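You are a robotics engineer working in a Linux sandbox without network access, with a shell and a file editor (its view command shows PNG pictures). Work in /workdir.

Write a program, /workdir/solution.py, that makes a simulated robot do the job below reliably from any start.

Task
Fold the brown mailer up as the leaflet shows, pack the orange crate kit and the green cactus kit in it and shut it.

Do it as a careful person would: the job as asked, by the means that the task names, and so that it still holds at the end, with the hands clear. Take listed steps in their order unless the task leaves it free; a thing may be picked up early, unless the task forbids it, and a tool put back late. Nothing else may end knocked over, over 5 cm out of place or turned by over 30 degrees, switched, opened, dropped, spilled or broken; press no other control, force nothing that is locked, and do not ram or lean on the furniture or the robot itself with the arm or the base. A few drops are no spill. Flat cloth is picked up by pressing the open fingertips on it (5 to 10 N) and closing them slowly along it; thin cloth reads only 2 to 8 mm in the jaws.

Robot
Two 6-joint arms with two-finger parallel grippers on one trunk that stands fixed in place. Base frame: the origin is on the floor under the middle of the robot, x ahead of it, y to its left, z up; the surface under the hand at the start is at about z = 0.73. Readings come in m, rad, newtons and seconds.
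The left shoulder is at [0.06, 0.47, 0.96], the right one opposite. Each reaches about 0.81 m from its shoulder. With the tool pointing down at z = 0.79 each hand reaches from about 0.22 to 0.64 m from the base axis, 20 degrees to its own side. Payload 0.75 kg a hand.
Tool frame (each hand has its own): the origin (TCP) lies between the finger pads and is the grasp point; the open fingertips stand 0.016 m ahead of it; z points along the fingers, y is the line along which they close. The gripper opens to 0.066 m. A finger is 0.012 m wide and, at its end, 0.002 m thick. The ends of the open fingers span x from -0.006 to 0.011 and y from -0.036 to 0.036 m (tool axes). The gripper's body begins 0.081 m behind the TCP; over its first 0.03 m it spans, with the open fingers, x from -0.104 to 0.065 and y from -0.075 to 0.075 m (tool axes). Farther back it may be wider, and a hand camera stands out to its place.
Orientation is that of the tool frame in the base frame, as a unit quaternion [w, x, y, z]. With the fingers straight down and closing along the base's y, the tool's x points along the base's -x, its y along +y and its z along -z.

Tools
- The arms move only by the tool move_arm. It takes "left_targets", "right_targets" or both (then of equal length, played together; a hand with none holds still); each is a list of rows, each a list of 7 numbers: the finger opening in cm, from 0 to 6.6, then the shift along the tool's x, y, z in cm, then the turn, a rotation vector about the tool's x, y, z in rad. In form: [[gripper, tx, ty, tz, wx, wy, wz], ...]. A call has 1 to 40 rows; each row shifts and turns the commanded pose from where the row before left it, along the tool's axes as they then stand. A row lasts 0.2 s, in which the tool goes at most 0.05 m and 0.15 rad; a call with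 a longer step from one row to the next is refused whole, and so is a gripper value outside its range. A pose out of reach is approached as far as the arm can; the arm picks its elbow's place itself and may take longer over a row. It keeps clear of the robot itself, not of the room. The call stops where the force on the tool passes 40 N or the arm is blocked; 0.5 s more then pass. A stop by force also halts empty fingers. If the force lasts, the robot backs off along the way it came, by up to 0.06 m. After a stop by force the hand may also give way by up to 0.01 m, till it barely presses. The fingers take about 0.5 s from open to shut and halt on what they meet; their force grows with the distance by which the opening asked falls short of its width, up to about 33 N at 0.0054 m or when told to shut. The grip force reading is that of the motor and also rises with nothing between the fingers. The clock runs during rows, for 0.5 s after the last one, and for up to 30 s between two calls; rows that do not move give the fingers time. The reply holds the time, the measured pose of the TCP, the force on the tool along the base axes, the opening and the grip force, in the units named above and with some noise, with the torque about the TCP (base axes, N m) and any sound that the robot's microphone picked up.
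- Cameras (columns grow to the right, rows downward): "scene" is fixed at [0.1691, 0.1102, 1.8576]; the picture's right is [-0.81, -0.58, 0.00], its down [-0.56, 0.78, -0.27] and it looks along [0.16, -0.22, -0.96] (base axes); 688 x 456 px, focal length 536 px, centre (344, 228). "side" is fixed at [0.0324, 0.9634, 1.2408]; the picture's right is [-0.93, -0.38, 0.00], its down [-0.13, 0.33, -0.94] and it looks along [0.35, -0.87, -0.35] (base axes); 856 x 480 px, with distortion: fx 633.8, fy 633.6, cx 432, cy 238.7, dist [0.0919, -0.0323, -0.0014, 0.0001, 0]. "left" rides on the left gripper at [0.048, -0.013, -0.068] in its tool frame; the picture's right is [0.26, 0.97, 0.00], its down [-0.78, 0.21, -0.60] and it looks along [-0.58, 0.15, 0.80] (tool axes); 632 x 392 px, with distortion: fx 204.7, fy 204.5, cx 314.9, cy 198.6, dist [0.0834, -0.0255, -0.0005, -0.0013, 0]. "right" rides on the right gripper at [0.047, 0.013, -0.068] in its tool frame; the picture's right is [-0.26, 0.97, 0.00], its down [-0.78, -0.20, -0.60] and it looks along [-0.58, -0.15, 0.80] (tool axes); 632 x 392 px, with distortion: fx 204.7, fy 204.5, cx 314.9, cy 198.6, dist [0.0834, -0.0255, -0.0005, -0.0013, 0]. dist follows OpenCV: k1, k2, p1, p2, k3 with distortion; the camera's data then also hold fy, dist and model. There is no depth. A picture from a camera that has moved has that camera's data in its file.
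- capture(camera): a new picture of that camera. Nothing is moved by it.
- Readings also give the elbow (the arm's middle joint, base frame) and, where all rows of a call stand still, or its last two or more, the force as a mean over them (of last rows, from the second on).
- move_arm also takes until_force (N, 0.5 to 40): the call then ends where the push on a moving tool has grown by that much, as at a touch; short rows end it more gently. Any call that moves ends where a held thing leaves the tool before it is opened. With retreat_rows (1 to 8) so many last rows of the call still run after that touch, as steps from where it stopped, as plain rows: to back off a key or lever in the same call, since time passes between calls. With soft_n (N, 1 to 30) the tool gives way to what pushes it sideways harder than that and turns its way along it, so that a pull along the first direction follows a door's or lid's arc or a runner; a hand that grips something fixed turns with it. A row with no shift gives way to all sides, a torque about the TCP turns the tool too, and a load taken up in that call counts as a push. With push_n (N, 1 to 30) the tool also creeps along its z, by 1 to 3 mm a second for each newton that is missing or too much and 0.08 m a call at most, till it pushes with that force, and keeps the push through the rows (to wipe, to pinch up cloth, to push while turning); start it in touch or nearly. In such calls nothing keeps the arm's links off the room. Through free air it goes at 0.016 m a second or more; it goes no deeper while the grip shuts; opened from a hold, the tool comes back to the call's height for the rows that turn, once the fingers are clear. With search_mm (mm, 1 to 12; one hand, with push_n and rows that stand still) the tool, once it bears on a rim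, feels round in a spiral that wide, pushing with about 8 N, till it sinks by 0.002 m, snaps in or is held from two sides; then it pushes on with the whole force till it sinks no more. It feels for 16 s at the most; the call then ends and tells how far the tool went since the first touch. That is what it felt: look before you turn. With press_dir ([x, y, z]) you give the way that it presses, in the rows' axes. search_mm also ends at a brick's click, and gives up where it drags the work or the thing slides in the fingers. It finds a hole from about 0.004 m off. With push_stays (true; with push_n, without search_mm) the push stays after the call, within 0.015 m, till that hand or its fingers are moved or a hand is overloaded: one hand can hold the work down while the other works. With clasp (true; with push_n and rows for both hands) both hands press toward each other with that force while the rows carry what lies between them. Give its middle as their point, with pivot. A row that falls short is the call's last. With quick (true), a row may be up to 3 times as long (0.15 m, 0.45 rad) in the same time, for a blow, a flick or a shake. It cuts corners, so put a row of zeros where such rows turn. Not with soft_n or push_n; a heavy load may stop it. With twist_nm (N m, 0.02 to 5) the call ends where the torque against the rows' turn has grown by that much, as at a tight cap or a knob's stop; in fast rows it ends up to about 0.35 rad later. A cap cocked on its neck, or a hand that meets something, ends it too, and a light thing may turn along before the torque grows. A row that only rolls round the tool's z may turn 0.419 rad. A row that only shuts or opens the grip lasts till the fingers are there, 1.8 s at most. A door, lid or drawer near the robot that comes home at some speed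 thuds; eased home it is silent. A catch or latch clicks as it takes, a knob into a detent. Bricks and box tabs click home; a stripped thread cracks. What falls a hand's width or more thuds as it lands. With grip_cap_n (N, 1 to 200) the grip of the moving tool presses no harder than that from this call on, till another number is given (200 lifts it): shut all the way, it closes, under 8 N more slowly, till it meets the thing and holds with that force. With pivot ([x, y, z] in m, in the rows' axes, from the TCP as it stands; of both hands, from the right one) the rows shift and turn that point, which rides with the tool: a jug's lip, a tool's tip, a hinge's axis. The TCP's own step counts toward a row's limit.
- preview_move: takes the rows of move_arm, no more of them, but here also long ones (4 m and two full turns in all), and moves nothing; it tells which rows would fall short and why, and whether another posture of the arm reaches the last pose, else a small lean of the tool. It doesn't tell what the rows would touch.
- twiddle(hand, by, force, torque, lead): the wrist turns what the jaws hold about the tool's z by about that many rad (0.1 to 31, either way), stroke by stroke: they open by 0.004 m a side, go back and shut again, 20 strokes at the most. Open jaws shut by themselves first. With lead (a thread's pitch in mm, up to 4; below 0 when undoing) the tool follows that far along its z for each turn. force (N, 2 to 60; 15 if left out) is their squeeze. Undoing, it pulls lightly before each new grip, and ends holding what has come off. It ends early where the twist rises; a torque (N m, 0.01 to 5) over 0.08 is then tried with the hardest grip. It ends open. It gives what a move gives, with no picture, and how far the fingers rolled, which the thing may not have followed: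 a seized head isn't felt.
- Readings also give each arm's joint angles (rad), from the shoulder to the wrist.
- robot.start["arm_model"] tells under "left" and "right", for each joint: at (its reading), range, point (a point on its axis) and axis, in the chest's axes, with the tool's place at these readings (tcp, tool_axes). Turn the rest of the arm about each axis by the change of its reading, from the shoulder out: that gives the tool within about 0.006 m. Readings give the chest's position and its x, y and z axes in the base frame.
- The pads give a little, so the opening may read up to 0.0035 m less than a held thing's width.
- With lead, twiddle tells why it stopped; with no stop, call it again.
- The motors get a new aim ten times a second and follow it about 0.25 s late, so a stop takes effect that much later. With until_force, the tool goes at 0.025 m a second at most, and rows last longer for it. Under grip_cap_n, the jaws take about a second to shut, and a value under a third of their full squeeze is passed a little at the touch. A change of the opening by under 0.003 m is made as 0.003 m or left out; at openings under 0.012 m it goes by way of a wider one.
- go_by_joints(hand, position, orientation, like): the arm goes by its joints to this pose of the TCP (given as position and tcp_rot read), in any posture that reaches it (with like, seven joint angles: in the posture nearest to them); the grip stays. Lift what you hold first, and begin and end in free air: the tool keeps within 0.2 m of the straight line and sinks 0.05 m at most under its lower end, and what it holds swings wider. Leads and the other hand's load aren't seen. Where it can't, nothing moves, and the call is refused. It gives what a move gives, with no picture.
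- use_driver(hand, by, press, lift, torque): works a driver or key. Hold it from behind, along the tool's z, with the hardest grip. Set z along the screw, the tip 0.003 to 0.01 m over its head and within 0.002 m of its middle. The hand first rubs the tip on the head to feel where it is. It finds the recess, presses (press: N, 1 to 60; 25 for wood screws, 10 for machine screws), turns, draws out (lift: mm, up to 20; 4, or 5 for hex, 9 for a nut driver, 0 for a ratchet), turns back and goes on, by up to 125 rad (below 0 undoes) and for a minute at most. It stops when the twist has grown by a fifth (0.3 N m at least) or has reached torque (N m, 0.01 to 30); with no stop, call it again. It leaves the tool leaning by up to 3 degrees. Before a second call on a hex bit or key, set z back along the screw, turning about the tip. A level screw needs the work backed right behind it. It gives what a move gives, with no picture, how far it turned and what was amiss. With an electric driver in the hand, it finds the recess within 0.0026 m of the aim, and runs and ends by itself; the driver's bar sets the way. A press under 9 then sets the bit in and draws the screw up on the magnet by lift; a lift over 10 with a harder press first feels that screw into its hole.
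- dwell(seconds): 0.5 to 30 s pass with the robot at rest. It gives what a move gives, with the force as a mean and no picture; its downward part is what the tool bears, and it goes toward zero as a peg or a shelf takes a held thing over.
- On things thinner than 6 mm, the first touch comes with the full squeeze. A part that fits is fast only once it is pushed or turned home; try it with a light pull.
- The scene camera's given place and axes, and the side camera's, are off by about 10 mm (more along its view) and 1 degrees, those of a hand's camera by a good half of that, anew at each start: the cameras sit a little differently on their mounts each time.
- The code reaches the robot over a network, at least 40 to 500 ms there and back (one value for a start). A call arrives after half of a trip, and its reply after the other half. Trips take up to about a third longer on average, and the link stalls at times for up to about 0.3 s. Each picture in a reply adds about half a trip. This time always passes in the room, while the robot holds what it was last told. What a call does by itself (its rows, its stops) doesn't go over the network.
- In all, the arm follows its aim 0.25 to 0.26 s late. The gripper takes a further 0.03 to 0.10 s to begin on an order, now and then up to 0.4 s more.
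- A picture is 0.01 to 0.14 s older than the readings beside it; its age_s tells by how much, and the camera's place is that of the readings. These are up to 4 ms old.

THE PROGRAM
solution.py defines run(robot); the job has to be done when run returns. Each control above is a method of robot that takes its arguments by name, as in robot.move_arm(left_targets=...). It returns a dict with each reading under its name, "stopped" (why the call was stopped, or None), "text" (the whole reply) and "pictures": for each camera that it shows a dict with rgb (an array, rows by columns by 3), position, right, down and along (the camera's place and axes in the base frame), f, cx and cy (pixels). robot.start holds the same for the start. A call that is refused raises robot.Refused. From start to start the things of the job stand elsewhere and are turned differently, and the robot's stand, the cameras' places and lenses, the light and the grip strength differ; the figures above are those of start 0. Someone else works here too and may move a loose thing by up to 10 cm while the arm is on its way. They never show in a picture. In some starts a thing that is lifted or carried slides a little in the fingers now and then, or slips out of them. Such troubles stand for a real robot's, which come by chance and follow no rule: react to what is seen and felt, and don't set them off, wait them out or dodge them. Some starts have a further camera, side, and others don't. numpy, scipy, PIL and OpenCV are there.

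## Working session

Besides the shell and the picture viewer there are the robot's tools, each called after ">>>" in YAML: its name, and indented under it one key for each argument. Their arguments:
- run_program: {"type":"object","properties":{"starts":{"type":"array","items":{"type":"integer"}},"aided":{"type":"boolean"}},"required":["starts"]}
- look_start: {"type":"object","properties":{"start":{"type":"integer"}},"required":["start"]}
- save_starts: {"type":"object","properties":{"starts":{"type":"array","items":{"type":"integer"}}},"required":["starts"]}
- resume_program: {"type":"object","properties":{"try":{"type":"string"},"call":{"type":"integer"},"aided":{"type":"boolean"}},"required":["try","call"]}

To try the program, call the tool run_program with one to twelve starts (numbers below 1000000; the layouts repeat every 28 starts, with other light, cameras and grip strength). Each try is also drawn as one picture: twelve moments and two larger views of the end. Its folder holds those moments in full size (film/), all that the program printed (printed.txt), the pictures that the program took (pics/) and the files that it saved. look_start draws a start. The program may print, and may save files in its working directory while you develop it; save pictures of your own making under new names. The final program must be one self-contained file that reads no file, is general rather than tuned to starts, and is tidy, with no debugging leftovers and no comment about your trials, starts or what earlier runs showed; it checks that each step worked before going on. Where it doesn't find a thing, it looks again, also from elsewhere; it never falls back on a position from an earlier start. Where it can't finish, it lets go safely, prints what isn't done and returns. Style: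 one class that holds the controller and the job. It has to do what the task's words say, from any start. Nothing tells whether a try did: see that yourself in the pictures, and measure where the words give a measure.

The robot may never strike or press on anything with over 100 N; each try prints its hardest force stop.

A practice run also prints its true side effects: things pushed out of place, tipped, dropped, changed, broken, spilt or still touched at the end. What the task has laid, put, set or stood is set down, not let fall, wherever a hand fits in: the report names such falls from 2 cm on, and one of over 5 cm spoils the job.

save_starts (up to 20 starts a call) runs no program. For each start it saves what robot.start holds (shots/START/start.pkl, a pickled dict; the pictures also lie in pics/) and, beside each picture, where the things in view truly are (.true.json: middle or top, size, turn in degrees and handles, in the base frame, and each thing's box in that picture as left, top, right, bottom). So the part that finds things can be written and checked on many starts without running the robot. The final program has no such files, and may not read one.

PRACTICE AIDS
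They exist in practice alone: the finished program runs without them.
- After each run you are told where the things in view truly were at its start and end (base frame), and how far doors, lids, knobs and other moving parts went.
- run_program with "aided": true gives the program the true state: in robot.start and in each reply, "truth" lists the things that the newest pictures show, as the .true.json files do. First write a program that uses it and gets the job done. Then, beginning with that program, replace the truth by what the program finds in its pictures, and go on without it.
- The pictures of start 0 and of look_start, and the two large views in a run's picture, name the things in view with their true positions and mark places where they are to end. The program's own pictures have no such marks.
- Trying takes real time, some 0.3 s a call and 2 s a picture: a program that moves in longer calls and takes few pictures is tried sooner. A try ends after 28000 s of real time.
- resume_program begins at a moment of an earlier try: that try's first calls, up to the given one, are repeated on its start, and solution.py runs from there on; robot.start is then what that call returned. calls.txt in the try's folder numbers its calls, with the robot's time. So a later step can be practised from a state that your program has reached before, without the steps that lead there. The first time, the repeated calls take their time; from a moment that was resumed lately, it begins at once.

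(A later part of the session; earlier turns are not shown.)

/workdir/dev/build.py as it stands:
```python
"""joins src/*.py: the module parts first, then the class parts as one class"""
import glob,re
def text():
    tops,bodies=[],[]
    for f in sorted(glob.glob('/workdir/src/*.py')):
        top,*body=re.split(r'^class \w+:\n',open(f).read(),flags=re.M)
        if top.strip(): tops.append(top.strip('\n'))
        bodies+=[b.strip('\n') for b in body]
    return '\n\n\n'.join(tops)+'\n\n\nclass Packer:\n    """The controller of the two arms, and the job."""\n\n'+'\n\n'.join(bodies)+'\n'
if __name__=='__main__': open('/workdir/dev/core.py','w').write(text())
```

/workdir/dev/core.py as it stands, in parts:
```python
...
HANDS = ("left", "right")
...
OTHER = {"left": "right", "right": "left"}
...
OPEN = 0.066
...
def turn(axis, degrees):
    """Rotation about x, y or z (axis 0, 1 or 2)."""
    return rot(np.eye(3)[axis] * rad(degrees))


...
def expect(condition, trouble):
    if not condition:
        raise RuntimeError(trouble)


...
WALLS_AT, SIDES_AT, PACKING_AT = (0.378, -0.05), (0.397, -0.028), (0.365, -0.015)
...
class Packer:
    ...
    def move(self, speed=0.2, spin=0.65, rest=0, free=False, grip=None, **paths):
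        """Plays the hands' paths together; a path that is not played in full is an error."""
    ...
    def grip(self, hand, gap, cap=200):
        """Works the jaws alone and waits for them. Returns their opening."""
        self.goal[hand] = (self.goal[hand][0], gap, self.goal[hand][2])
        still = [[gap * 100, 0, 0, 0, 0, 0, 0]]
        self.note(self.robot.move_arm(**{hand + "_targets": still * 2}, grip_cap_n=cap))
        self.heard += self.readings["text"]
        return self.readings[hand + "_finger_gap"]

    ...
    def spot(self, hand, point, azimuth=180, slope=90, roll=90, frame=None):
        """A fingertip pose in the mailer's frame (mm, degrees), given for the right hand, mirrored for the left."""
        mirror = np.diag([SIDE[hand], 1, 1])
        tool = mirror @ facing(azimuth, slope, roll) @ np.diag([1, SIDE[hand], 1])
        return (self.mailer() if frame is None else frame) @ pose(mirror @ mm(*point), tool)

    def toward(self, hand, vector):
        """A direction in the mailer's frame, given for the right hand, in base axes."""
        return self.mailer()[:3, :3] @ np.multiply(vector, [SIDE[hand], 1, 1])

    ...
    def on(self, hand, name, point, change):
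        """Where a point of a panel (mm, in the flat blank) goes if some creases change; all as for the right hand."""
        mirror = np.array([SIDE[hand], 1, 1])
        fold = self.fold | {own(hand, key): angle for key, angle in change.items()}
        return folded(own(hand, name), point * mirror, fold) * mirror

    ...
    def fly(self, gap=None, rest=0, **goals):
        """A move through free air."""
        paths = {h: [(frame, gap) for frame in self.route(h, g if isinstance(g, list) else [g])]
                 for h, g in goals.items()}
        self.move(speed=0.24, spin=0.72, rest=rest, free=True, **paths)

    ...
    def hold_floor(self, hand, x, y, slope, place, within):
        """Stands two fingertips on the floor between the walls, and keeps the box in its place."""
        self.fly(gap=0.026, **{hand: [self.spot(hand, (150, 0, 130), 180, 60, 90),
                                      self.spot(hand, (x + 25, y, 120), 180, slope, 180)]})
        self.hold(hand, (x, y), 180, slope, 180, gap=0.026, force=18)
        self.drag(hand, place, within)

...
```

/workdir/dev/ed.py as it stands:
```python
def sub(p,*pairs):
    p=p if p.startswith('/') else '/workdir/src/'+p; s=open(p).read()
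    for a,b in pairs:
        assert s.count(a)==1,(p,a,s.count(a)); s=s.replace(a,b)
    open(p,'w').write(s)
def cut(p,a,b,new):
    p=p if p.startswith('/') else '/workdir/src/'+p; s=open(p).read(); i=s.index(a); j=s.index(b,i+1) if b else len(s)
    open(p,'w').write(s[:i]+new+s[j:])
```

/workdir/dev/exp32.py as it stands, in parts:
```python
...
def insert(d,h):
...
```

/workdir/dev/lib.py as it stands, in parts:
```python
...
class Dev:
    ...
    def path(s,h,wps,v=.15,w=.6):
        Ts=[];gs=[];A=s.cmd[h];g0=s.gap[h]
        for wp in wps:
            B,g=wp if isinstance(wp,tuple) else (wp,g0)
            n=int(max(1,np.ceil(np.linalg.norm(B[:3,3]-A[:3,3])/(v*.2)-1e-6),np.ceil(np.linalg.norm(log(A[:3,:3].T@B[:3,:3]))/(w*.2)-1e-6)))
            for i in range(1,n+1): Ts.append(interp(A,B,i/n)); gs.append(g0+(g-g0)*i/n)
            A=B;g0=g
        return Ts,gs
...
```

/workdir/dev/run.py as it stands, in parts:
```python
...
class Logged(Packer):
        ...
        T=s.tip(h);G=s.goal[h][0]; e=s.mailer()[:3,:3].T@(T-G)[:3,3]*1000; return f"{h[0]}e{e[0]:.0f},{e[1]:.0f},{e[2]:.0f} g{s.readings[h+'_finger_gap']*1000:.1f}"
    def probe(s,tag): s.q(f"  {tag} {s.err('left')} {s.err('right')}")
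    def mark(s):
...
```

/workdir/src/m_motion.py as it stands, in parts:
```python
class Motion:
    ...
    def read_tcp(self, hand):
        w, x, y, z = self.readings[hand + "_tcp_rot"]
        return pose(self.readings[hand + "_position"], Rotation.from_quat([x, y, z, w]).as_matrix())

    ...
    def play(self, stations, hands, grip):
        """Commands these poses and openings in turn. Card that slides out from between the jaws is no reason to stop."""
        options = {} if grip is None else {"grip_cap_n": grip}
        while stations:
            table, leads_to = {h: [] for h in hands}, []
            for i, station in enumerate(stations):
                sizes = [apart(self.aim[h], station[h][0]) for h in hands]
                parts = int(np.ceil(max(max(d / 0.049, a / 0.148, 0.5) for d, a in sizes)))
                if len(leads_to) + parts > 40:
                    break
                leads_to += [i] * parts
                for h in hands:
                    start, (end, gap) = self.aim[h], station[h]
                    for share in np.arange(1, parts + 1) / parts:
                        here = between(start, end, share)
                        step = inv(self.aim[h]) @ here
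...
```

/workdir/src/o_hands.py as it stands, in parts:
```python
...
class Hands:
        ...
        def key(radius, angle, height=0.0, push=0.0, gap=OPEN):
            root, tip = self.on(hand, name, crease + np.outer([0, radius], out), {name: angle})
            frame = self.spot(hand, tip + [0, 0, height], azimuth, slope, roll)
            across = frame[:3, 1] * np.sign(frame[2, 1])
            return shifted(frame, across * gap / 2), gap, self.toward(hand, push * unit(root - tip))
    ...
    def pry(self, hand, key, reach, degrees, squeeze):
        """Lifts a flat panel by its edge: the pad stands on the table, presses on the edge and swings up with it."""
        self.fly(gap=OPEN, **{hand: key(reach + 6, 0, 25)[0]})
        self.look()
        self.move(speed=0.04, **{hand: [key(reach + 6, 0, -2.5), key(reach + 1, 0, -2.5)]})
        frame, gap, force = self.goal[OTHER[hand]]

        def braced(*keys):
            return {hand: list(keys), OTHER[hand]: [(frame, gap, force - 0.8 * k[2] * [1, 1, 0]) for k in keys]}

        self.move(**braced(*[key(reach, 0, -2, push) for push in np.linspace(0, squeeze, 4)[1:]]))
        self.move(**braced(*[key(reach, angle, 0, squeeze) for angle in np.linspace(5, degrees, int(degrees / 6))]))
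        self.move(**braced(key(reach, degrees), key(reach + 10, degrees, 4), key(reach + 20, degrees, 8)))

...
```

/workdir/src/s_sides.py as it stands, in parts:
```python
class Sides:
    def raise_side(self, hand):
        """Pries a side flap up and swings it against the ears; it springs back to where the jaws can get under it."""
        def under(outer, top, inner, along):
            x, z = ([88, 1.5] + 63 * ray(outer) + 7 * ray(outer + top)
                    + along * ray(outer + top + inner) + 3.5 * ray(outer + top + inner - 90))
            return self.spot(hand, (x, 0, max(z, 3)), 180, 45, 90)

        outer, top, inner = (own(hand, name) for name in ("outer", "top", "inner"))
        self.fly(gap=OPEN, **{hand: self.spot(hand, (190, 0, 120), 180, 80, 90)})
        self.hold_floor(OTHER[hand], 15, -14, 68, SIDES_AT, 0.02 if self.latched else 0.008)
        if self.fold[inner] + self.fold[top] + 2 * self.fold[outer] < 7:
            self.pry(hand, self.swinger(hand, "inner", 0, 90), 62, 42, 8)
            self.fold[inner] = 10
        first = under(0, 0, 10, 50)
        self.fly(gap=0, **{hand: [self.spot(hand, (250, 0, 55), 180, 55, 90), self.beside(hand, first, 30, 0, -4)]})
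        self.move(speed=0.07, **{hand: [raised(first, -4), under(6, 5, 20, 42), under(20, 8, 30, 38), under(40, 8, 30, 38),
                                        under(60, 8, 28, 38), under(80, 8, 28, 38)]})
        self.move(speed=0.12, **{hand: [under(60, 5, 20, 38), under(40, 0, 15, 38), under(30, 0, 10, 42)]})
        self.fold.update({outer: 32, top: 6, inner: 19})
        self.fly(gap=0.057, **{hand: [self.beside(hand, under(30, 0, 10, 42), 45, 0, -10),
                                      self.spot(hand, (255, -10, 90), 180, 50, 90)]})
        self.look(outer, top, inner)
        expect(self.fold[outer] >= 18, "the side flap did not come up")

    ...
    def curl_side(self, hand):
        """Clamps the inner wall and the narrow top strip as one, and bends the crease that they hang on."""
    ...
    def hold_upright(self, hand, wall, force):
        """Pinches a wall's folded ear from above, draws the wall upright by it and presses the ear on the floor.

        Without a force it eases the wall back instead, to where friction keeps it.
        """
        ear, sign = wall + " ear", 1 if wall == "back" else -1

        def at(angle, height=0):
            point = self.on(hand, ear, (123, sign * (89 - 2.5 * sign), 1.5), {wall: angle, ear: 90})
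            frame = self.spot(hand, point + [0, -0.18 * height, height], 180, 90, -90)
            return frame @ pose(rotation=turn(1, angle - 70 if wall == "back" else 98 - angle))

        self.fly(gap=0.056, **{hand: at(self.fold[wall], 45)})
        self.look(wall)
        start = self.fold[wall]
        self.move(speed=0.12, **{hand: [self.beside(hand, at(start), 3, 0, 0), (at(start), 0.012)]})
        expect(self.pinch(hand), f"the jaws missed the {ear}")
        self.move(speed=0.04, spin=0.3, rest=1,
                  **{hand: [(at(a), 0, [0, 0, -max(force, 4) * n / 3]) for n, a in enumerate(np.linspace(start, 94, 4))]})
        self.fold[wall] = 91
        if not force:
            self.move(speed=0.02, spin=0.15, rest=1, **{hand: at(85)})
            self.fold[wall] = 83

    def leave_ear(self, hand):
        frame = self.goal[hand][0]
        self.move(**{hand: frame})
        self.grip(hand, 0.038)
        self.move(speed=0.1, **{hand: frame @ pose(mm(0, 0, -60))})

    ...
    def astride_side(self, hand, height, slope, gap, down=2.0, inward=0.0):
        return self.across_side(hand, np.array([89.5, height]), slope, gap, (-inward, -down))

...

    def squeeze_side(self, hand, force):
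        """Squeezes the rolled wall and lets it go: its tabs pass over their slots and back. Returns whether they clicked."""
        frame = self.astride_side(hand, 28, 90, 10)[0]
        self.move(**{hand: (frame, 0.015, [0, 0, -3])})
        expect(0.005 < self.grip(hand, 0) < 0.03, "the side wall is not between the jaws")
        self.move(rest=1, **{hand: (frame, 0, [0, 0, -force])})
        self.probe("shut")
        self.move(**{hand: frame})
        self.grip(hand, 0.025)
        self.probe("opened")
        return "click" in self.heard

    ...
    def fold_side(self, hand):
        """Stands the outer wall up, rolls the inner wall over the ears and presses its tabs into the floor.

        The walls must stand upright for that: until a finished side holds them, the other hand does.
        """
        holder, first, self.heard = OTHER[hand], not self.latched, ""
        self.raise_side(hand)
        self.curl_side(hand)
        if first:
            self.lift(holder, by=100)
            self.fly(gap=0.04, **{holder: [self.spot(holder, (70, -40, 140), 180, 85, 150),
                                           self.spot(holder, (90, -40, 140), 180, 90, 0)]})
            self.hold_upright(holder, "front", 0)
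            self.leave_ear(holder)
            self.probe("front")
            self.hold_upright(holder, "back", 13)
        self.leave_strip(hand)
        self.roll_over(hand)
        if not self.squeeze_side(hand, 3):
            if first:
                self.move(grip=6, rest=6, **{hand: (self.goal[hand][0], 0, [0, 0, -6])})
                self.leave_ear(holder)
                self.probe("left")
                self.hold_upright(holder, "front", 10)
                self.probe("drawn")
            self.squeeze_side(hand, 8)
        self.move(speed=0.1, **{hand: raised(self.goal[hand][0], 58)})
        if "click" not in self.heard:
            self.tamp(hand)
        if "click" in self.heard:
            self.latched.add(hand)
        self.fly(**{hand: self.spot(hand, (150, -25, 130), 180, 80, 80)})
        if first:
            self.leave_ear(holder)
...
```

```bash
cd /workdir; cat > tmp/e.py <<'E'
import sys; sys.path.insert(0,'dev')
from ed import *
sub('m_motion.py',
('''        """Commands these poses and openings in turn. Card that slides out from between the jaws is no reason to stop."""
        options = {} if grip is None else {"grip_cap_n": grip}
''','''        """Commands these poses and openings in turn.

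        Card that slides out from between the jaws is no reason to give up, nor is a single force stop:
        much of the force that is read is the joints' own friction.
        """
        options, excuses = {} if grip is None else {"grip_cap_n": grip}, "left the tool|force on the tool"
'''),
('''            slid = re.search(r"row (\\d+).*left the tool", reply["stopped"] or "")
            if slid:
                self.aim = {h: self.read_tcp(h) for h in HANDS}
                stations, hands, options = stations[leads_to[min(int(slid[1]), len(leads_to)) - 1]:], HANDS, {}
''','''            stop = re.search(rf"row (\\d+).*({excuses})", reply["stopped"] or "")
            if stop:
                self.aim = {h: self.read_tcp(h) for h in HANDS}
                stations, hands, options = stations[leads_to[min(int(stop[1]), len(leads_to)) - 1]:], HANDS, {}
                excuses = "left the tool" if "force" in stop[2] else excuses
'''))
sub('o_hands.py',
('key(reach + 6, 0, 25)[0]','key(reach + 4, 0, 25)[0]'),
('[key(reach + 6, 0, -2.5), key(reach + 1, 0, -2.5)]','[key(reach + 4, 0, -1), key(reach, 0, -1)]'),
('key(reach, 0, -2, push)','key(reach, 0, -1, push)'))
E
python3 tmp/e.py; python3 dev/build.py; grep -rh "stopped in\|stopped" runs/0[6-9]*/log.txt | sed -E 's/.*stopped/stopped/; s/[0-9]+/N/g' | cut -c1-90 | sort | uniq -c
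```

```text
      9 stopped in row N (right hand): the force on the tool passed its limit at N N (the reading
     10 stopped in row N (right hand): the force on the tool passed its limit at N N (the readings
      6 stopped in row N (right hand): the held thing left the tool; the commanded pose is now the
```

>>> resume_program:
  try: "085_start133"
  call: 270
  aided: true

```text
start 133: the program ran to its end; ended at 599 s after 102 calls; force stops 0; side effects: none; picture: runs/094_start133/film.png
truly, at the start (base frame, m): brown mailer middle [0.297, -0.045, 0.731], turned -93.0 degrees; orange crate kit middle [0.491, 0.193, 0.738], turned -96.0 degrees; brown mailer inside top [0.301, -0.046, 0.733], turned -93.0 degrees; green cactus kit middle [0.346, 0.296, 0.739], turned -103.0 degrees; brown mailer left inner wall middle [0.308, 0.143, 0.731], turned to 0.0 degrees (shut 90.0, open 0.0); brown mailer left wall top middle [0.306, 0.109, 0.731], turned to 0.0 degrees (shut 90.0, open 0.0); brown mailer left outer wall middle [0.304, 0.074, 0.731], turned to -0.0 degrees (shut 90.0, open 0.0); pink-potted cactus middle [0.43, 0.365, 0.753], turned -81.0 degrees; brown mailer left back ear middle [0.39, 0.059, 0.731], turned to 0.0 degrees (shut 90.0, open 0.0); blue-potted cactus middle [0.49, 0.365, 0.745], turned -63.0 degrees; brown mailer left lid wing middle [0.477, 0.044, 0.731], turned to 0.0 degrees (shut 90.0, open 0.0); brown mailer left front ear middle [0.217, 0.07, 0.731], turned to -0.0 degrees (shut 90.0, open 0.0); red-potted cactus middle [0.43, 0.425, 0.745], turned -90.0 degrees; brown mailer front wall middle [0.209, -0.04, 0.731], turned to 0.0 degrees (shut 90.0, open 0.0); white-potted cactus middle [0.55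, 0.365, 0.749], turned -45.0 degrees; brown mailer right outer wall middle [0.29, -0.165, 0.731], turned to -0.0 degrees (shut 90.0, open 0.0)
truly, at the end (base frame, m): brown mailer middle [0.38, -0.017, 0.731], turned -101.0 degrees; orange crate kit middle [0.345, 0.414, 0.738], turned 45.0 degrees; brown mailer inside top [0.384, -0.018, 0.733], turned -101.0 degrees; green cactus kit middle [0.346, 0.296, 0.739], turned -103.0 degrees; brown mailer right wall top middle [0.356, -0.142, 0.784], turned to 41.6 degrees (shut 90.0, open 0.0); brown mailer right inner wall middle [0.362, -0.113, 0.796], turned to 71.3 degrees (shut 90.0, open 0.0); brown mailer left lid wing middle [0.496, 0.063, 0.841], turned to 0.2 degrees (shut 90.0, open 0.0); brown mailer right lid wing middle [0.461, -0.135, 0.84], turned to -4.6 degrees (shut 90.0, open 0.0); brown mailer left inner wall middle [0.415, 0.169, 0.732], turned to 0.0 degrees (shut 90.0, open 0.0); brown mailer right outer wall middle [0.36, -0.123, 0.756], turned to 51.4 degrees (shut 90.0, open 0.0); brown mailer left front ear middle [0.36, 0.078, 0.765], turned to 77.7 degrees (shut 90.0, open 0.0); brown mailer left wall top middle [0.408, 0.135, 0.732], turned to -0.0 degrees (shut 90.0, open 0.0); brown mailer left back ear middle [0.438, 0.063, 0.768], turned to 79.2 degrees (shut 90.0, open 0.0); brown mailer right front ear middle [0.327, -0.098, 0.765], turned to 79.5 degrees (shut 90.0, open 0.0); brown mailer right back ear middle [0.405, -0.113, 0.768], turned to 78.7 degrees (shut 90.0, open 0.0); brown mailer left outer wall middle [0.402, 0.101, 0.732], turned to 0.4 degrees (shut 90.0, open 0.0)
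truly, parts that move: brown mailer left inner wall turns from 90 (shut) to 0 (open) degrees: 0 at the start, 0 to 0 on the way, 0 at the end; brown mailer left wall top turns from 90 (shut) to 0 (open) degrees: 0 at the start, -0.1 to 0 on the way, -0 at the end; brown mailer left outer wall turns from 90 (shut) to 0 (open) degrees: -0 at the start, -0 to 1.3 on the way, 0.4 at the end; brown mailer left back ear turns from 90 (shut) to 0 (open) degrees: 0 at the start, 0 to 94.6 on the way, 79.2 at the end; brown mailer left lid wing turns from 90 (shut) to 0 (open) degrees: 0 at the start, 0 to 0.3 on the way, 0.2 at the end; brown mailer left front ear turns from 90 (shut) to 0 (open) degrees: -0 at the start, -0 to 90.8 on the way, 77.7 at the end; brown mailer front wall turns from 90 (shut) to 0 (open) degrees: 0 at the start, 0 to 92.4 on the way, 80.8 at the end; brown mailer right outer wall turns from 90 (shut) to 0 (open) degrees: -0 at the start, -0 to 90.5 on the way, 51.4 at the end
```

```bash
cd /workdir; dev/LG 94 133 'lfe|lbe|rw|L' | tail -40
```

```text
resumed /workdir/runs/085_start133/ck_11_438.9.pkl 438.9
== 11 fold the right side wall (call 271, 440s, real cpu 0s)
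277 look33 hold_floor>hold | 370,-40,-100 F=73 B=64 rfe=75 rbe=78
283 look34 hold_floor>drag | 380,-30,-100 F=73 B=64 rfe=75 rbe=78
287 look35 raise_side>pry | 380,-30,-100 F=73 B=64 rfe=75 rbe=78
298 look36 raise_side | 383,-24,-99 F=73 B=64 ro=34 rt=4 ri=17 rfe=75 rbe=79
301   twist le-8,2,2 g25.5 re-1,5,2 g2.3 | 383,-24,-99 F=73 B=64 ro=6 rt=84 ri=8 rfe=75 rbe=79
308 look37 hold_upright | 384,-24,-99 tilt1 F=73 ro=37 rt=40 ri=6 rfe=75 rbe=79
315   front le-2,-0,-0 g37.6 re3,4,2 g2.3 | 384,-25,-99 tilt1 F=81 ro=38 rt=40 ri=6 rfe=76 rbe=79
319 look38 hold_upright | 384,-24,-99 tilt1 B=64 ro=38 rt=40 ri=6 rfe=76 rbe=79
329 look39 leave_strip | 385,-22,-99 F=81 B=92 ro=28 rt=41 ri=12
331   40 le-2,-0,0 g1.9 re-4,1,3 g57.4 | 385,-22,-98 B=92 ro=72 rt=56 ri=19 rfe=84 rbe=89
332   up le-3,-1,0 g1.9 re-2,1,1 g58.1 | 379,-15,-103 B=92 ro=84 rt=56 ri=24 rfe=88 rbe=89
333   in le-4,0,1 g1.9 re-6,0,4 g37.2 | 379,-15,-103 B=91 ro=90 rt=60 ri=73 rfe=95 rbe=90
334   in le-5,0,1 g1.9 re-10,-2,9 g18.2 | 379,-14,-103 B=91 ro=90 rt=55 ri=107 rfe=91 rbe=90
337   shut le-5,0,1 g1.9 re-8,-1,7 g8.7 | 380,-14,-102 B=91 ro=90 rt=56 ri=123 rfe=90 rbe=90
339   opened le-4,-0,1 g1.9 re-8,0,8 g25.5 | 380,-15,-102 B=91 ro=90 rt=50 ri=113 rfe=89 rbe=90
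343   left le-3,2,-1 g37.6 re-6,-0,5 g9.1 | 380,-17,-101 F=81 B=91 ro=90 rt=60 ri=119 rfe=90 rbe=90
347 look40 hold_upright | 379,-17,-101 F=81 B=91 ro=90 rt=61 ri=119 rfe=90 rbe=90
350   drawn le1,-1,3 g1.9 re-4,1,5 g8.4 | 379,-18,-100 F=89 B=91 ro=90 rt=61 ri=118 rfe=90 rbe=90
353   shut le0,1,1 g1.9 re-1,3,-2 g8.0 | 379,-17,-100 F=91 B=82 ro=90 rt=64 ri=116 rfe=90 rbe=90
355   opened le0,1,1 g1.9 re-2,2,-2 g25.1 | 379,-17,-100 F=91 B=82 ro=90 rt=63 ri=104 rfe=90 rbe=89
359   tamp 4 le0,1,0 g1.9 re-1,6,5 g0.0 | 379,-17,-100 F=92 ro=53 rt=42 ri=71 rfe=88 rbe=83
360   tamp 8 le0,1,0 g1.9 re-0,6,4 g0.0 | 379,-17,-100 F=92 ro=52 rt=42 ri=71 rfe=88 rbe=81
361   tamp 14 le0,1,0 g1.9 re-1,6,4 g0.0 | 379,-17,-100 F=92 ro=52 rt=42 ri=72 rfe=88 rbe=83
362   tamp 20 le0,1,0 g1.9 re-0,6,4 g0.0 | 379,-17,-100 F=92 ro=52 rt=42 ri=72 rfe=88 rbe=83
372 look41 fold_side | 380,-17,-101 ro=51 rt=42 ri=71 rfe=80 rbe=79
GAVE UP check failed
```

```bash
cd /workdir; cat dev/exp20.py dev/exp21.py | cut -c1-260; for r in 58 59 56; do echo == $r; cat runs/0${r}_start49/log.txt | cut -c1-170 | sed -E 's/ (lfe|lbe|rfe|rbe|rw|lw|L|T)=-?[0-9]+//g' | tail -32; done
```

```text
from exp19 import *
def tipkey(d,h,phi,t,i,s,F=(0,0)):
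    p=chain(phi,t,i,s)+2*e2(phi+t+i-90)
    return d.spot(h,(p[0],0,max(p[1],3)),180,45,90),0,d.toward(h,[F[0],0,F[1]])
def raise_side(d,h,holder):
    o=HANDS[h=='left']; d.sync()
    for n in('top','inner','outer'): d.fold[own(h,n)]=0
    d.fly(gap=OPEN,**{h:d.spot(h,(190,0,120),180,80,90),o:[d.spot(o,(120,0,130),180,60,90),d.spot(o,(holder[0]+5,holder[1],110),*holder[2:])]})
    hold2(d,o,d.spot(o,(*holder[:2],3),*holder[2:]),gap=.026); d.sync()
    d.pry(h,o,d.swinger(h,'inner',0,90),62,42,8); d.q('released'); k=lambda *a:tipkey(d,h,*a)
    T=k(0,0,10,50)[0]
    d.fly(gap=0,**{h:[d.spot(h,(250,0,45),180,55,90),shifted(T,d.toward(h,mm(30,0,-4)))]})
    steps(d,[shifted(T,d.toward(h,mm(0,0,-4))),k(6,5,20,42),k(20,8,30,38),k(40,8,30,38),k(60,8,28,38),k(80,8,28,38)],3,hand=h,tag='up')
    d.move(speed=.12,**{h:[k(60,5,20,38),k(40,0,15,38),k(30,0,10,42)]}); d.q('raised'); d.mark(h+'raised')
def crease(d,h,r=64):
    d.sync(); d.readfold(own(h,'outer')); p=d.fold[own(h,'outer')]; d.fold[own(h,'outer')]=0
    def k(phi,sl,g,back=0,push=0):
        m=np.array([88,1.5])+63*e2(phi)+(r-63+back)*e2(sl)
        return d.spot(h,(m[0],-5,m[1]),180,sl,90),g/1000,d.toward(h,-push*np.insert(e2(phi),1,0))
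    d.fly(gap=.06,**{h:[d.spot(h,(225,-5,95),180,50,90),k(p,p+18,60,85)[0]]}); d.move(speed=.1,**{h:[k(p,p+16,56,40),k(p,p+10,40)]}); d.q('in '+d.err(h))
    d.move(**{h:k(p,p+8,14)}); d.grip(h,0); d.q('pinched '+G(d,h)+d.err(h)); d.pic(h)
    steps(d,[k(p,p+20,0,0,3),k(p-3,p+30,0,0,4),k(33,80,0,0,4),k(28,83,0,0,2)],1,hand=h,tag='twist',spin=.5)
    d.move(**{h:k(30,62,0)}); d.grip(h,.04); d.q('opened'); d.fly(**{h:k(30,62,40,85)[0]}); d.q('creased'); d.mark(h+'creased')
def curl(d,h):
    d.sync(); d.readfold(own(h,'outer')); p=d.fold[own(h,'outer')]; d.fold[own(h,'outer')]=0; k=lambda *a:tipkey(d,h,*a)
    T=k(p,15,5,30)[0]
    d.fly(gap=0,**{h:[d.spot(h,(230,0,90),180,48,90),shifted(T,d.toward(h,mm(25,0,-12)))]})
    steps(d,[k(p,20,8,30),k(p+10,42,15,28,(-1.5,0)),k(32,70,20,27,(-2,-.5)),k(18,100,20,26,(-2,-2)),k(8,125,20,24,(-1.5,-3)),k(2,145,18,22,(-1,-5)),k(0,155,15,20,(0,-8))],1,hand=h,tag='curl')
    d.move(speed=.05,**{h:[k(5,120,10,24),k(10,90,5,28)]}); d.move(speed=.1,**{h:[k(12,50,0,30),shifted(k(12,45,0,30)[0],d.toward(h,mm(30,0,0)))]}); d.q('curled'); d.mark(h+'curled')
def roll2(d,h,rock=False):
    d.sync(); d.readfold(own(h,'top'),own(h,'outer')); p0=d.fold[own(h,'outer')]; d.fold[own(h,'top')]=0; k=lambda *a:okey(d,h,*a)
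    T=k(p0,44,6)[0]
    d.fly(gap=.057,**{h:[shifted(T,d.toward(h,mm(85,0,10))),shifted(T,d.toward(h,mm(60,0,3)))]}); d.move(speed=.08,**{h:shifted(T,d.toward(h,mm(12,0,-3)))}); d.q('near')
    steps(d,[k(p0,44,6),k(p0+10,44,8,1),k(40,44,10,1.5),k(55,46,12,1.5),k(70,50,13,1.5),k(82,54,14,2),k(91,57,16,2.5)],4,hand=h,tag='up'); d.mark(h+'up')
    J=lambda z,sl,g,Fz=0,Fx=-1:jaw(d,h,(89.5,z),sl,g,(Fx,Fz))
    steps(d,[J(43,64,50,-1.5),J(38,70,44,-2),J(33,76,36,-2),J(30,82,27,-2),J(28,87,20,-2,0),J(28,90,15,-2,0)],2,hand=h,tag='in',speed=.04); d.mark(h+'in')
    T=J(28,90,10)[0]; d.heard=''
    for n in range(3):
        d.move(**{h:(T,.015,[0,0,-3])}); d.grip(h,0); fine(d,h,'shut')
        if n: 
            for a in (8,0): d.move(rest=1,**{h:(T@pose(rotation=turn(0,a*SIDE[h])),0,[0,0,-8])}); fine(d,h,f'rock{a}')
        d.move(**{h:T}); d.grip(h,.025); fine(d,h,'opened')
        if 'click' in d.heard: break
    d.mark(h+'latched')
def side2(d):
    free(d); raise_side(d,'left',(15,-14,180,68,180)); crease(d,'left'); curl(d,'left'); roll2(d,'left')
from exp20 import *
def tamp(d,h):
    d.sync(); T=d.goal[h][0]
    d.move(speed=.1,**{h:shifted(T,mm(0,0,55))}); d.grip(h,0); fine(d,h,'above')
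    k=lambda z,F=0:(d.spot(h,(84.5,-5,z),180,88,0+90),0,[0,0,-F])
    d.fly(**{h:k(80)[0]})
    for F in (0,4,8,14,20):
        d.move(speed=.04,rest=2,**{h:k(66,F)}); fine(d,h,f'F{F} '+d.err(h))
        if 'click' in d.heard: break
    d.move(speed=.1,**{h:k(90)}); fine(d,h,'up'); d.mark('tamped')
== 58
238 443s twist l e[-1.7 -4.7  5.9] r[-0.8 -0.4 -0.2] F[-8.9 12.5  8.1] g2.2 | 0.412 -0.048 0.731 -96.0 0 bw=87 fw=87 liw=11 low=36 lwt=41 riw=
240 445s opened | 0.412 -0.048 0.731 -96.0 0 bw=87 fw=87 liw=14 low=30 lwt=17 riw=97 row=90 rwt=82
241 446s creased | 0.412 -0.048 0.731 -96.0 0 bw=87 fw=87 liw=14 low=30 lwt=17 riw=97 row=90 rwt=82
CHECKPOINT leftcreased call 241 clock 446.3
243 449s curl l e[ 1.7 -1.3  2.5] r[-0.7 -0.4 -0.2] F[ 1.3  0.8 -4.5] g0.0 | 0.412 -0.048 0.731 -96.0 0 bw=87 fw=88 liw=16 low=30 lwt=17 riw=9
244 450s curl l e[-3.3 -5.7  3.1] r[-0.9 -0.5 -0.6] F[ 0.3  1.8 -5.8] g0.0 | 0.412 -0.048 0.731 -96.0 0 bw=87 fw=87 liw=23 low=48 lwt=24 riw=9
245 451s curl l e[-3.4 -6.   5.5] r[-0.7 -0.4 -0.9] F[-6.6  6.9  2.8] g0.0 | 0.412 -0.048 0.731 -96.0 0 bw=87 fw=87 liw=23 low=57 lwt=24 riw=9
246 452s curl l e[-2.3 -8.4 15.2] r[-1.7 -0.6 -0.7] F[-13.2  13.6  18.7] g0.0 | 0.412 -0.048 0.731 -96.0 0 bw=87 fw=87 liw=19 low=62 lwt=21 ri
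247 454s curl l e[-2.4 -3.4 -0.4] r[-0.1 -0.2 -0.2] F[-5.   6.1  5.5] g0.0 | 0.412 -0.048 0.731 -96.0 0 bw=87 fw=87 liw=18 low=50 lwt=17 riw=9
248 454s curl l e[-2.9 -1.9 -3.9] r[ 0.3 -0.1 -0.3] F[-4.2  4.9  5.4] g0.0 | 0.412 -0.048 0.731 -96.0 0 bw=87 fw=88 liw=18 low=45 lwt=17 riw=9
249 455s curl l e[-0.5  1.6 -6.7] r[ 0.5 -0.5 -0.4] F[-5.3  4.6  7.9] g0.0 | 0.412 -0.048 0.731 -96.0 0 bw=87 fw=88 liw=20 low=38 lwt=23 riw=9
251 459s curled | 0.412 -0.048 0.731 -96.0 0 bw=87 fw=88 liw=18 low=32 lwt=18 lid=-8 riw=97 row=90 rwt=82
CHECKPOINT leftcurled call 251 clock 458.6
253 462s near | 0.412 -0.048 0.731 -96.0 0 bw=87 fw=88 liw=22 low=69 lwt=24 riw=97 row=90 rwt=82
254 463s up l e[-1.3 -4.2  5. ] r[-1.2 -0.4 -0.4] F[-0.3  2.2 -6.5] g57.0 | 0.412 -0.048 0.731 -96.0 0 bw=88 fw=88 liw=21 low=89 lwt=22 riw=97
255 465s up l e[-1.4  0.5  5.1] r[-0.4  0.1 -0.4] F[-7.  15.4  6.9] g57.5 | 0.412 -0.048 0.731 -96.0 0 bw=88 fw=88 liw=34 low=90 lwt=38 riw=97
CHECKPOINT leftup call 255 clock 464.7
256 466s in l e[ 0.7 -0.4  3.6] r[-0.5 -0.2 -0.1] F[-5.4 10.1  5.4] g44.0 | 0.413 -0.049 0.731 -96.0 0 bw=88 fw=88 liw=42 low=90 lwt=69 riw=97
257 468s in l e[ 0.9 -1.   4.8] r[-0.1 -0.4 -0.2] F[-4.3 10.   7.2] g26.0 | 0.413 -0.049 0.731 -96.0 0 bw=88 fw=88 liw=48 low=90 lwt=99 riw=97
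258 470s in l e[ 0.2 -3.8  7.8] r[-0.7 -0.4  0.3] F[-7.5 11.4 10.5] g19.3 | 0.413 -0.049 0.731 -96.0 0 bw=88 fw=88 liw=61 low=90 lwt=99 riw=97
CHECKPOINT leftin call 258 clock 469.6
260 472s shut g18.1 f33.0 [89.1, 96.6, 65.0] | 0.413 -0.049 0.731 -96.0 0 bw=88 fw=88 liw=65 low=89 lwt=97 riw=97 row=90 rwt=82
262 474s opened g25.1 f1.0 [89.0, 96.4, 62.3] | 0.413 -0.049 0.731 -96.0 0 bw=88 fw=88 liw=62 low=89 lwt=96 riw=97 row=90 rwt=82
264 477s shut g16.9 f32.9 [89.0, 90.0, 74.1] | 0.413 -0.048 0.731 -96.0 0 bw=88 fw=88 liw=74 low=89 lwt=90 riw=97 row=90 rwt=82
265 478s rock8 g18.5 f32.7 [90.4, 84.2, 80.4] | 0.413 -0.048 0.731 -96.0 0 bw=88 fw=88 liw=80 low=90 lwt=84 riw=97 row=90 rwt=82
266 480s rock0 g8.3 f25.0 [90.0, 70.3, 109.7] | 0.413 -0.048 0.731 -96.0 0 bw=87 fw=88 liw=110 low=90 lwt=70 riw=97 row=90 rwt=82
268 482s opened g25.3 f0.0 [89.8, 69.4, 109.1] | 0.413 -0.048 0.731 -96.0 0 bw=88 fw=88 liw=109 low=90 lwt=69 riw=97 row=90 rwt=82
270 485s shut g8.3 f33.0 [90.2, 69.0, 111.0] | 0.413 -0.048 0.731 -96.0 0 bw=88 fw=88 liw=111 low=90 lwt=69 riw=97 row=90 rwt=82
271 486s rock8 g9.7 f32.8 [90.4, 77.7, 102.6] | 0.413 -0.048 0.731 -96.0 0 bw=88 fw=88 liw=103 low=90 lwt=78 riw=97 row=90 rwt=82
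272 487s rock0 g8.3 f33.1 [89.9, 75.1, 105.1] | 0.413 -0.048 0.731 -96.0 0 bw=88 fw=88 liw=105 low=90 lwt=75 riw=97 row=90 rwt=82
274 489s opened g25.3 f0.0 [89.7, 75.6, 103.6] | 0.413 -0.048 0.731 -96.0 0 bw=88 fw=88 liw=104 low=90 lwt=76 riw=97 row=90 rwt=82
CHECKPOINT leftlatched call 274 clock 489.4
== 59
276 492s above g0.0 f23.5 [89.7, 76.2, 103.0] | 0.413 -0.048 0.731 -96.0 0 bw=88 fw=88 liw=103 low=90 lwt=76 riw=97 row=90 rwt=82
278 495s F0 l e[-0.1  2.1 -0.1] r[0.2 0.1 0.3] F[-6.8  9.   4. ] g0.0 f23.6 [89.7, 76.7, 102.4] | 0.413 -0.048 0.731 -96.0 0 bw=87 fw=88 liw=102 low=90 lwt=
   TEXT heard: click, click
279 496s F4 l e[ 0.   1.9 -0.4] r[0.  0.1 0.3] F[-7.9  9.7  8.6] g0.0 f24.1 [89.9, 80.6, 98.7] | 0.413 -0.048 0.731 -96.0 0 bw=87 fw=89 liw=99 low=90 lwt=81
280 498s up g0.0 f23.9 [89.6, 80.6, 98.7] | 0.413 -0.048 0.731 -96.0 0 bw=87 fw=89 liw=99 low=90 lwt=81 riw=97 row=90 rwt=82
CHECKPOINT tamped call 280 clock 497.8
== 56
202 384s gap0.016 g15.3 f5.3 [89.2, 76.7, 93.7] | 0.406 -0.034 0.731 -100.0 0 bw=91 fw=82 riw=94 row=89 rwt=77
203 385s gap0.0125 g14.7 f11.3 [89.2, 76.2, 94.4] | 0.405 -0.035 0.731 -100.0 0 bw=91 fw=82 riw=94 row=89 rwt=76
204 386s gap0.009 g13.3 f18.5 [89.4, 73.5, 98.9] | 0.405 -0.035 0.731 -100.0 0 bw=91 fw=82 riw=99 row=89 rwt=74
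205 388s gap0 g8.1 f32.5 [90.1, 67.1, 112.9] | 0.406 -0.034 0.731 -100.0 0 bw=91 fw=82 riw=113 row=90 rwt=67
CHECKPOINT tight call 205 clock 388.1
206 389s rock6 g8.8 f33.0 [90.4, 72.5, 107.6] | 0.405 -0.035 0.731 -100.0 0 bw=91 fw=82 riw=108 row=90 rwt=72
207 391s rock12 g10.6 f32.9 [90.4, 77.9, 102.4] | 0.407 -0.032 0.732 -101.0 0 bw=91 fw=83 riw=102 row=90 rwt=78
208 392s rock-6 g9.1 f32.3 [89.8, 75.4, 104.8] | 0.406 -0.035 0.731 -100.0 0 bw=91 fw=83 riw=105 row=90 rwt=75
209 394s rock-12 g11.9 f32.5 [89.7, 73.7, 105.4] | 0.404 -0.039 0.732 -98.0 0 bw=91 fw=83 riw=105 row=90 rwt=74
   TEXT heard: click, click
211 397s opened g30.2 f0.2  | 0.405 -0.037 0.731 -99.0 0 bw=91 fw=88 riw=98 row=90 rwt=81
CHECKPOINT rightopened call 213 clock 397.1
```

```bash
cd /workdir; cat > tmp/e.py <<'E'
import sys; sys.path.insert(0,'dev')
from ed import *
sub('s_sides.py',
('''        """Pinches a wall's folded ear from above, draws the wall upright by it and presses the ear on the floor.

        Without a force it eases the wall back instead, to where friction keeps it.
        """
''','''        """Pinches a wall's folded ear from above, draws the wall upright by it and presses the ear on the floor."""
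'''),
('''        if not force:
            self.move(speed=0.02, spin=0.15, rest=1, **{hand: at(85)})
            self.fold[wall] = 83
''',''),
('-max(force, 4) * n','-force * n'),
('''            self.hold_upright(holder, "front", 0)
            self.leave_ear(holder)
            self.probe("front")
''',''),
('''        self.fly(gap=OPEN, **{hand: self.spot(hand, (190, 0, 120), 180, 80, 90)})
        self.hold_floor(OTHER[hand], 15, -14, 68, SIDES_AT, 0.02 if self.latched else 0.008)
''',''),
('''    def raise_side(self, hand):
''','''    def prop_front(self, hand):
        """Pushes the front wall upright and lets it come back slowly: friction then keeps it nearly so."""
        def at(angle, height=50, push=0):
            y = self.on(hand, "front", (0, -107, -6), {"front": angle})[1]
            return self.spot(hand, (64, y, height), 180, 55, 90), 0, self.toward(hand, [0, push, 0])

        self.fly(gap=0, **{hand: [self.spot(hand, (140, -70, 110), 180, 60, 90), at(55, 85)[0]]})
        self.move(speed=0.1, **{hand: [at(55), at(75, push=1), at(92, push=2.5)]})
        self.move(speed=0.008, **{hand: at(76)})
        self.move(speed=0.15, **{hand: [at(55), at(55, 95)]})
        self.fold["front"] = 84

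    def raise_side(self, hand):
'''),
('''        self.raise_side(hand)
        self.curl_side(hand)
''','''        self.hold_floor(holder, 15, -14, 68, SIDES_AT, 0.008 if first else 0.02)
        if first:
            self.prop_front(hand)
        self.fly(gap=OPEN, **{hand: self.spot(hand, (190, -20, 110), 180, 80, 90)})
        self.raise_side(hand)
        self.curl_side(hand)
'''))
cut('s_sides.py','    def squeeze_side','    def tamp','''    def squeeze_side(self, hand):
        """Squeezes the rolled wall and rocks the jaws inward, which shears the inner wall down onto its slots."""
        def at(lean, force, gap=0):
            return self.astride_side(hand, 28, 90 + lean, 10)[0], gap, [0, 0, -force]

        self.move(**{hand: at(-7, 3, 0.02)})
        expect(0.005 < self.grip(hand, 0) < 0.03, "the side wall is not between the jaws")
        self.probe("shut")
        self.move(spin=0.3, rest=2, **{hand: [at(-5, 8), at(10, 8)]})
        self.probe("rocked")
        self.move(spin=0.3, **{hand: at(4, 6)})
        self.grip(hand, 0.025)
        self.move(**{hand: at(0, 0, 0.025)})
        self.probe("opened")
        return "click" in self.heard

''')
sub('s_sides.py',('self.squeeze_side(hand, 3)','self.squeeze_side(hand)'),('self.squeeze_side(hand, 8)','self.squeeze_side(hand)'))
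E
python3 tmp/e.py; sed -i 's/    def probe(s,tag): s.q(/    def probe(s,tag): s.mark(); s.q(/' dev/run.py; dev/DRY 21 5 11 2>&1 | sed -n '/== 21: 10/,$p' | cut -c1-120; cat dev/ed.py
```

```text
== 21: 10 fold the left ears 38s
142 fold_side:1315>roll_over:1265 r 3 HANDS 17 cmd 24
144 fold_side:1316>squeeze_side:1277 r 6 HANDS 3 cmd 8
145 fold_side:1316>squeeze_side:1279 r 2 HANDS 5 cmd 14
146 fold_side:1316>squeeze_side:1281 r 1 HANDS 20 cmd 26 
147 fold_side:1318 r 1 HANDS 20 cmd 29
148 fold_side:1319>leave_ear:1232 l 2 HANDS 20 cmd 22
149 fold_side:1319>leave_ear:1234 l 3 HANDS 20 cmd 22 
151 fold_side:1321>hold_upright:1224 l 3 HANDS 20 cmd 22
152 fold_side:1321>hold_upright:1226 l 4 HANDS 20 cmd 22
154 fold_side:1323>squeeze_side:1277 r 6 HANDS 1 cmd 5
155 fold_side:1323>squeeze_side:1279 r 2 HANDS 5 cmd 11
156 fold_side:1323>squeeze_side:1281 r 1 HANDS 20 cmd 23 
157 fold_side:1324 r 3 HANDS 20 cmd 23 
== 21: 11 fold the right side wall 100s
def sub(p,*pairs):
    p=p if p.startswith('/') else '/workdir/src/'+p; s=open(p).read()
    for a,b in pairs:
        assert s.count(a)==1,(p,a,s.count(a)); s=s.replace(a,b)
    open(p,'w').write(s)
def cut(p,a,b,new):
    p=p if p.startswith('/') else '/workdir/src/'+p; s=open(p).read(); i=s.index(a); j=s.index(b,i+1) if b else len(s)
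    open(p,'w').write(s[:i]+new+s[j:])
```

```bash
cd /workdir; cat > tmp/e.py <<'E'
import sys; sys.path.insert(0,'dev')
from ed import *
sub('s_sides.py',('height], 180, 90, -90)','height], 180, 83, -90)'),('at(10, 8)]','at(9, 8)]'))
E
python3 tmp/e.py; dev/DRY 21 5 11 2>&1 | sed -n '/== 21: 10/,$p' | cut -c1-120
```

```text
== 21: 10 fold the left ears 38s
144 fold_side:1316>squeeze_side:1277 r 6 HANDS 14 cmd 25
145 fold_side:1316>squeeze_side:1279 r 2 HANDS 19 cmd 30
154 fold_side:1323>squeeze_side:1277 r 6 HANDS 14 cmd 21
155 fold_side:1323>squeeze_side:1279 r 2 HANDS 19 cmd 26
== 21: 11 fold the right side wall 99s
```

>>> resume_program:
  try: "085_start133"
  call: 270
  aided: true

```text
start 133: the program ran to its end; ended at 534 s after 56 calls; force stops 0; side effects: mailer left back ear is still touched; mailer right side is still touched; mailer right inner is still touched; picture: runs/095_start133/film.png
truly, at the start (base frame, m): brown mailer middle [0.297, -0.045, 0.731], turned -93.0 degrees; orange crate kit middle [0.491, 0.193, 0.738], turned -96.0 degrees; brown mailer inside top [0.301, -0.046, 0.733], turned -93.0 degrees; green cactus kit middle [0.346, 0.296, 0.739], turned -103.0 degrees; brown mailer left inner wall middle [0.308, 0.143, 0.731], turned to 0.0 degrees (shut 90.0, open 0.0); brown mailer left wall top middle [0.306, 0.109, 0.731], turned to 0.0 degrees (shut 90.0, open 0.0); brown mailer left outer wall middle [0.304, 0.074, 0.731], turned to -0.0 degrees (shut 90.0, open 0.0); pink-potted cactus middle [0.43, 0.365, 0.753], turned -81.0 degrees; brown mailer left back ear middle [0.39, 0.059, 0.731], turned to 0.0 degrees (shut 90.0, open 0.0); blue-potted cactus middle [0.49, 0.365, 0.745],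 turned -63.0 degrees; brown mailer left lid wing middle [0.477, 0.044, 0.731], turned to 0.0 degrees (shut 90.0, open 0.0); brown mailer left front ear middle [0.217, 0.07, 0.731], turned to -0.0 degrees (shut 90.0, open 0.0); red-potted cactus middle [0.43, 0.425, 0.745], turned -90.0 degrees; brown mailer front wall middle [0.209, -0.04, 0.731], turned to 0.0 degrees (shut 90.0, open 0.0); white-potted cactus middle [0.55, 0.365, 0.749], turned -45.0 degrees; brown mailer right outer wall middle [0.29, -0.165, 0.731], turned to -0.0 degrees (shut 90.0, open 0.0)
truly, at the end (base frame, m): brown mailer middle [0.38, 0.001, 0.731], turned -104.0 degrees; orange crate kit middle [0.345, 0.414, 0.738], turned 45.0 degrees; brown mailer inside top [0.384, 0.0, 0.733], turned -104.0 degrees; green cactus kit middle [0.346, 0.296, 0.739], turned -103.0 degrees; brown mailer right wall top middle [0.359, -0.083, 0.798], turned to 10.6 degrees (shut 90.0, open 0.0); brown mailer right inner wall middle [0.366, -0.055, 0.791], turned to 98.6 degrees (shut 90.0, open 0.0); brown mailer left back ear middle [0.43, 0.071, 0.761], turned to 99.9 degrees (shut 90.0, open 0.0); brown mailer right outer wall middle [0.358, -0.084, 0.763], turned to 90.5 degrees (shut 90.0, open 0.0); brown mailer right back ear middle [0.389, -0.088, 0.761], turned to 93.3 degrees (shut 90.0, open 0.0); brown mailer left front ear middle [0.367, 0.099, 0.765], turned to 75.2 degrees (shut 90.0, open 0.0); brown mailer left outer wall middle [0.41, 0.117, 0.732], turned to 0.8 degrees (shut 90.0, open 0.0); brown mailer right front ear middle [0.323, -0.058, 0.765], turned to 123.4 degrees (shut 90.0, open 0.0); brown mailer right lid wing middle [0.414, -0.111, 0.849], turned to -2.9 degrees (shut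 90.0, open 0.0); brown mailer left wall top middle [0.419, 0.151, 0.732], turned to -0.0 degrees (shut 90.0, open 0.0); brown mailer back wall middle [0.434, -0.013, 0.763], turned to 91.9 degrees (shut 90.0, open 0.0); brown mailer left lid wing middle [0.463, 0.083, 0.849], turned to 0.2 degrees (shut 90.0, open 0.0)
truly, parts that move: brown mailer left inner wall turns from 90 (shut) to 0 (open) degrees: 0 at the start, 0 to 0.1 on the way, 0 at the end; brown mailer left wall top turns from 90 (shut) to 0 (open) degrees: 0 at the start, -0.1 to 0 on the way, -0 at the end; brown mailer left outer wall turns from 90 (shut) to 0 (open) degrees: -0 at the start, -0 to 6.9 on the way, 0.8 at the end; brown mailer left back ear turns from 90 (shut) to 0 (open) degrees: 0 at the start, 0 to 101.3 on the way, 99.9 at the end; brown mailer left lid wing turns from 90 (shut) to 0 (open) degrees: 0 at the start, 0 to 0.3 on the way, 0.2 at the end; brown mailer left front ear turns from 90 (shut) to 0 (open) degrees: -0 at the start, -0 to 77.6 on the way, 75.2 at the end; brown mailer front wall turns from 90 (shut) to 0 (open) degrees: 0 at the start, 0 to 92.5 on the way, 75.9 at the end; brown mailer right outer wall turns from 90 (shut) to 0 (open) degrees: -0 at the start, -0 to 90.5 on the way, 90.5 at the end
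```

```bash
cd /workdir; dev/LG 95 133 'lfe|lbe|rw|L' | tail -40
```

```text
resumed /workdir/runs/085_start133/ck_11_438.9.pkl 438.9
== 11 fold the right side wall (call 271, 440s, real cpu 0s)
276 look33 hold_floor>hold | 370,-40,-100 F=73 B=64 rfe=75 rbe=78
282 look34 hold_floor>drag | 382,-28,-100 F=73 B=64 rfe=75 rbe=78
291 look35 raise_side>pry | 384,-25,-98 F=81 B=64 rfe=75 rbe=78
302 look36 raise_side | 387,-21,-97 F=76 B=64 ro=34 rt=3 ri=17 rfe=75 rbe=79
305   twist le-8,3,2 g25.5 re0,3,0 g2.3 | 387,-22,-97 F=76 B=64 ro=5 rt=86 ri=8 rfe=75 rbe=79
312 look37 hold_upright | 390,-19,-97 tilt1 B=64 ro=36 rt=42 ri=6 rfe=75 rbe=79
322 look38 leave_strip | 391,-13,-96 tilt5 F=76 B=91 lo=6 ro=9 rt=44 ri=12
324   40 le-9,3,2 g1.9 re5,4,-3 g57.8 | 391,-12,-96 tilt6 B=91 lo=6 ro=13 rt=104 ri=30 rfe=83 rbe=80
325   up le-9,2,2 g1.9 re-4,-3,-0 g57.8 | 378,2,-106 tilt4 B=92 lo=4 ro=73 rt=78 ri=23 rfe=97 rbe=89
326   in le-8,2,1 g2.7 re-16,-1,16 g42.2 | 380,1,-104 B=92 ro=90 rt=11 ri=99 rfe=123 rbe=93
GAVE UP the side wall does not roll
```

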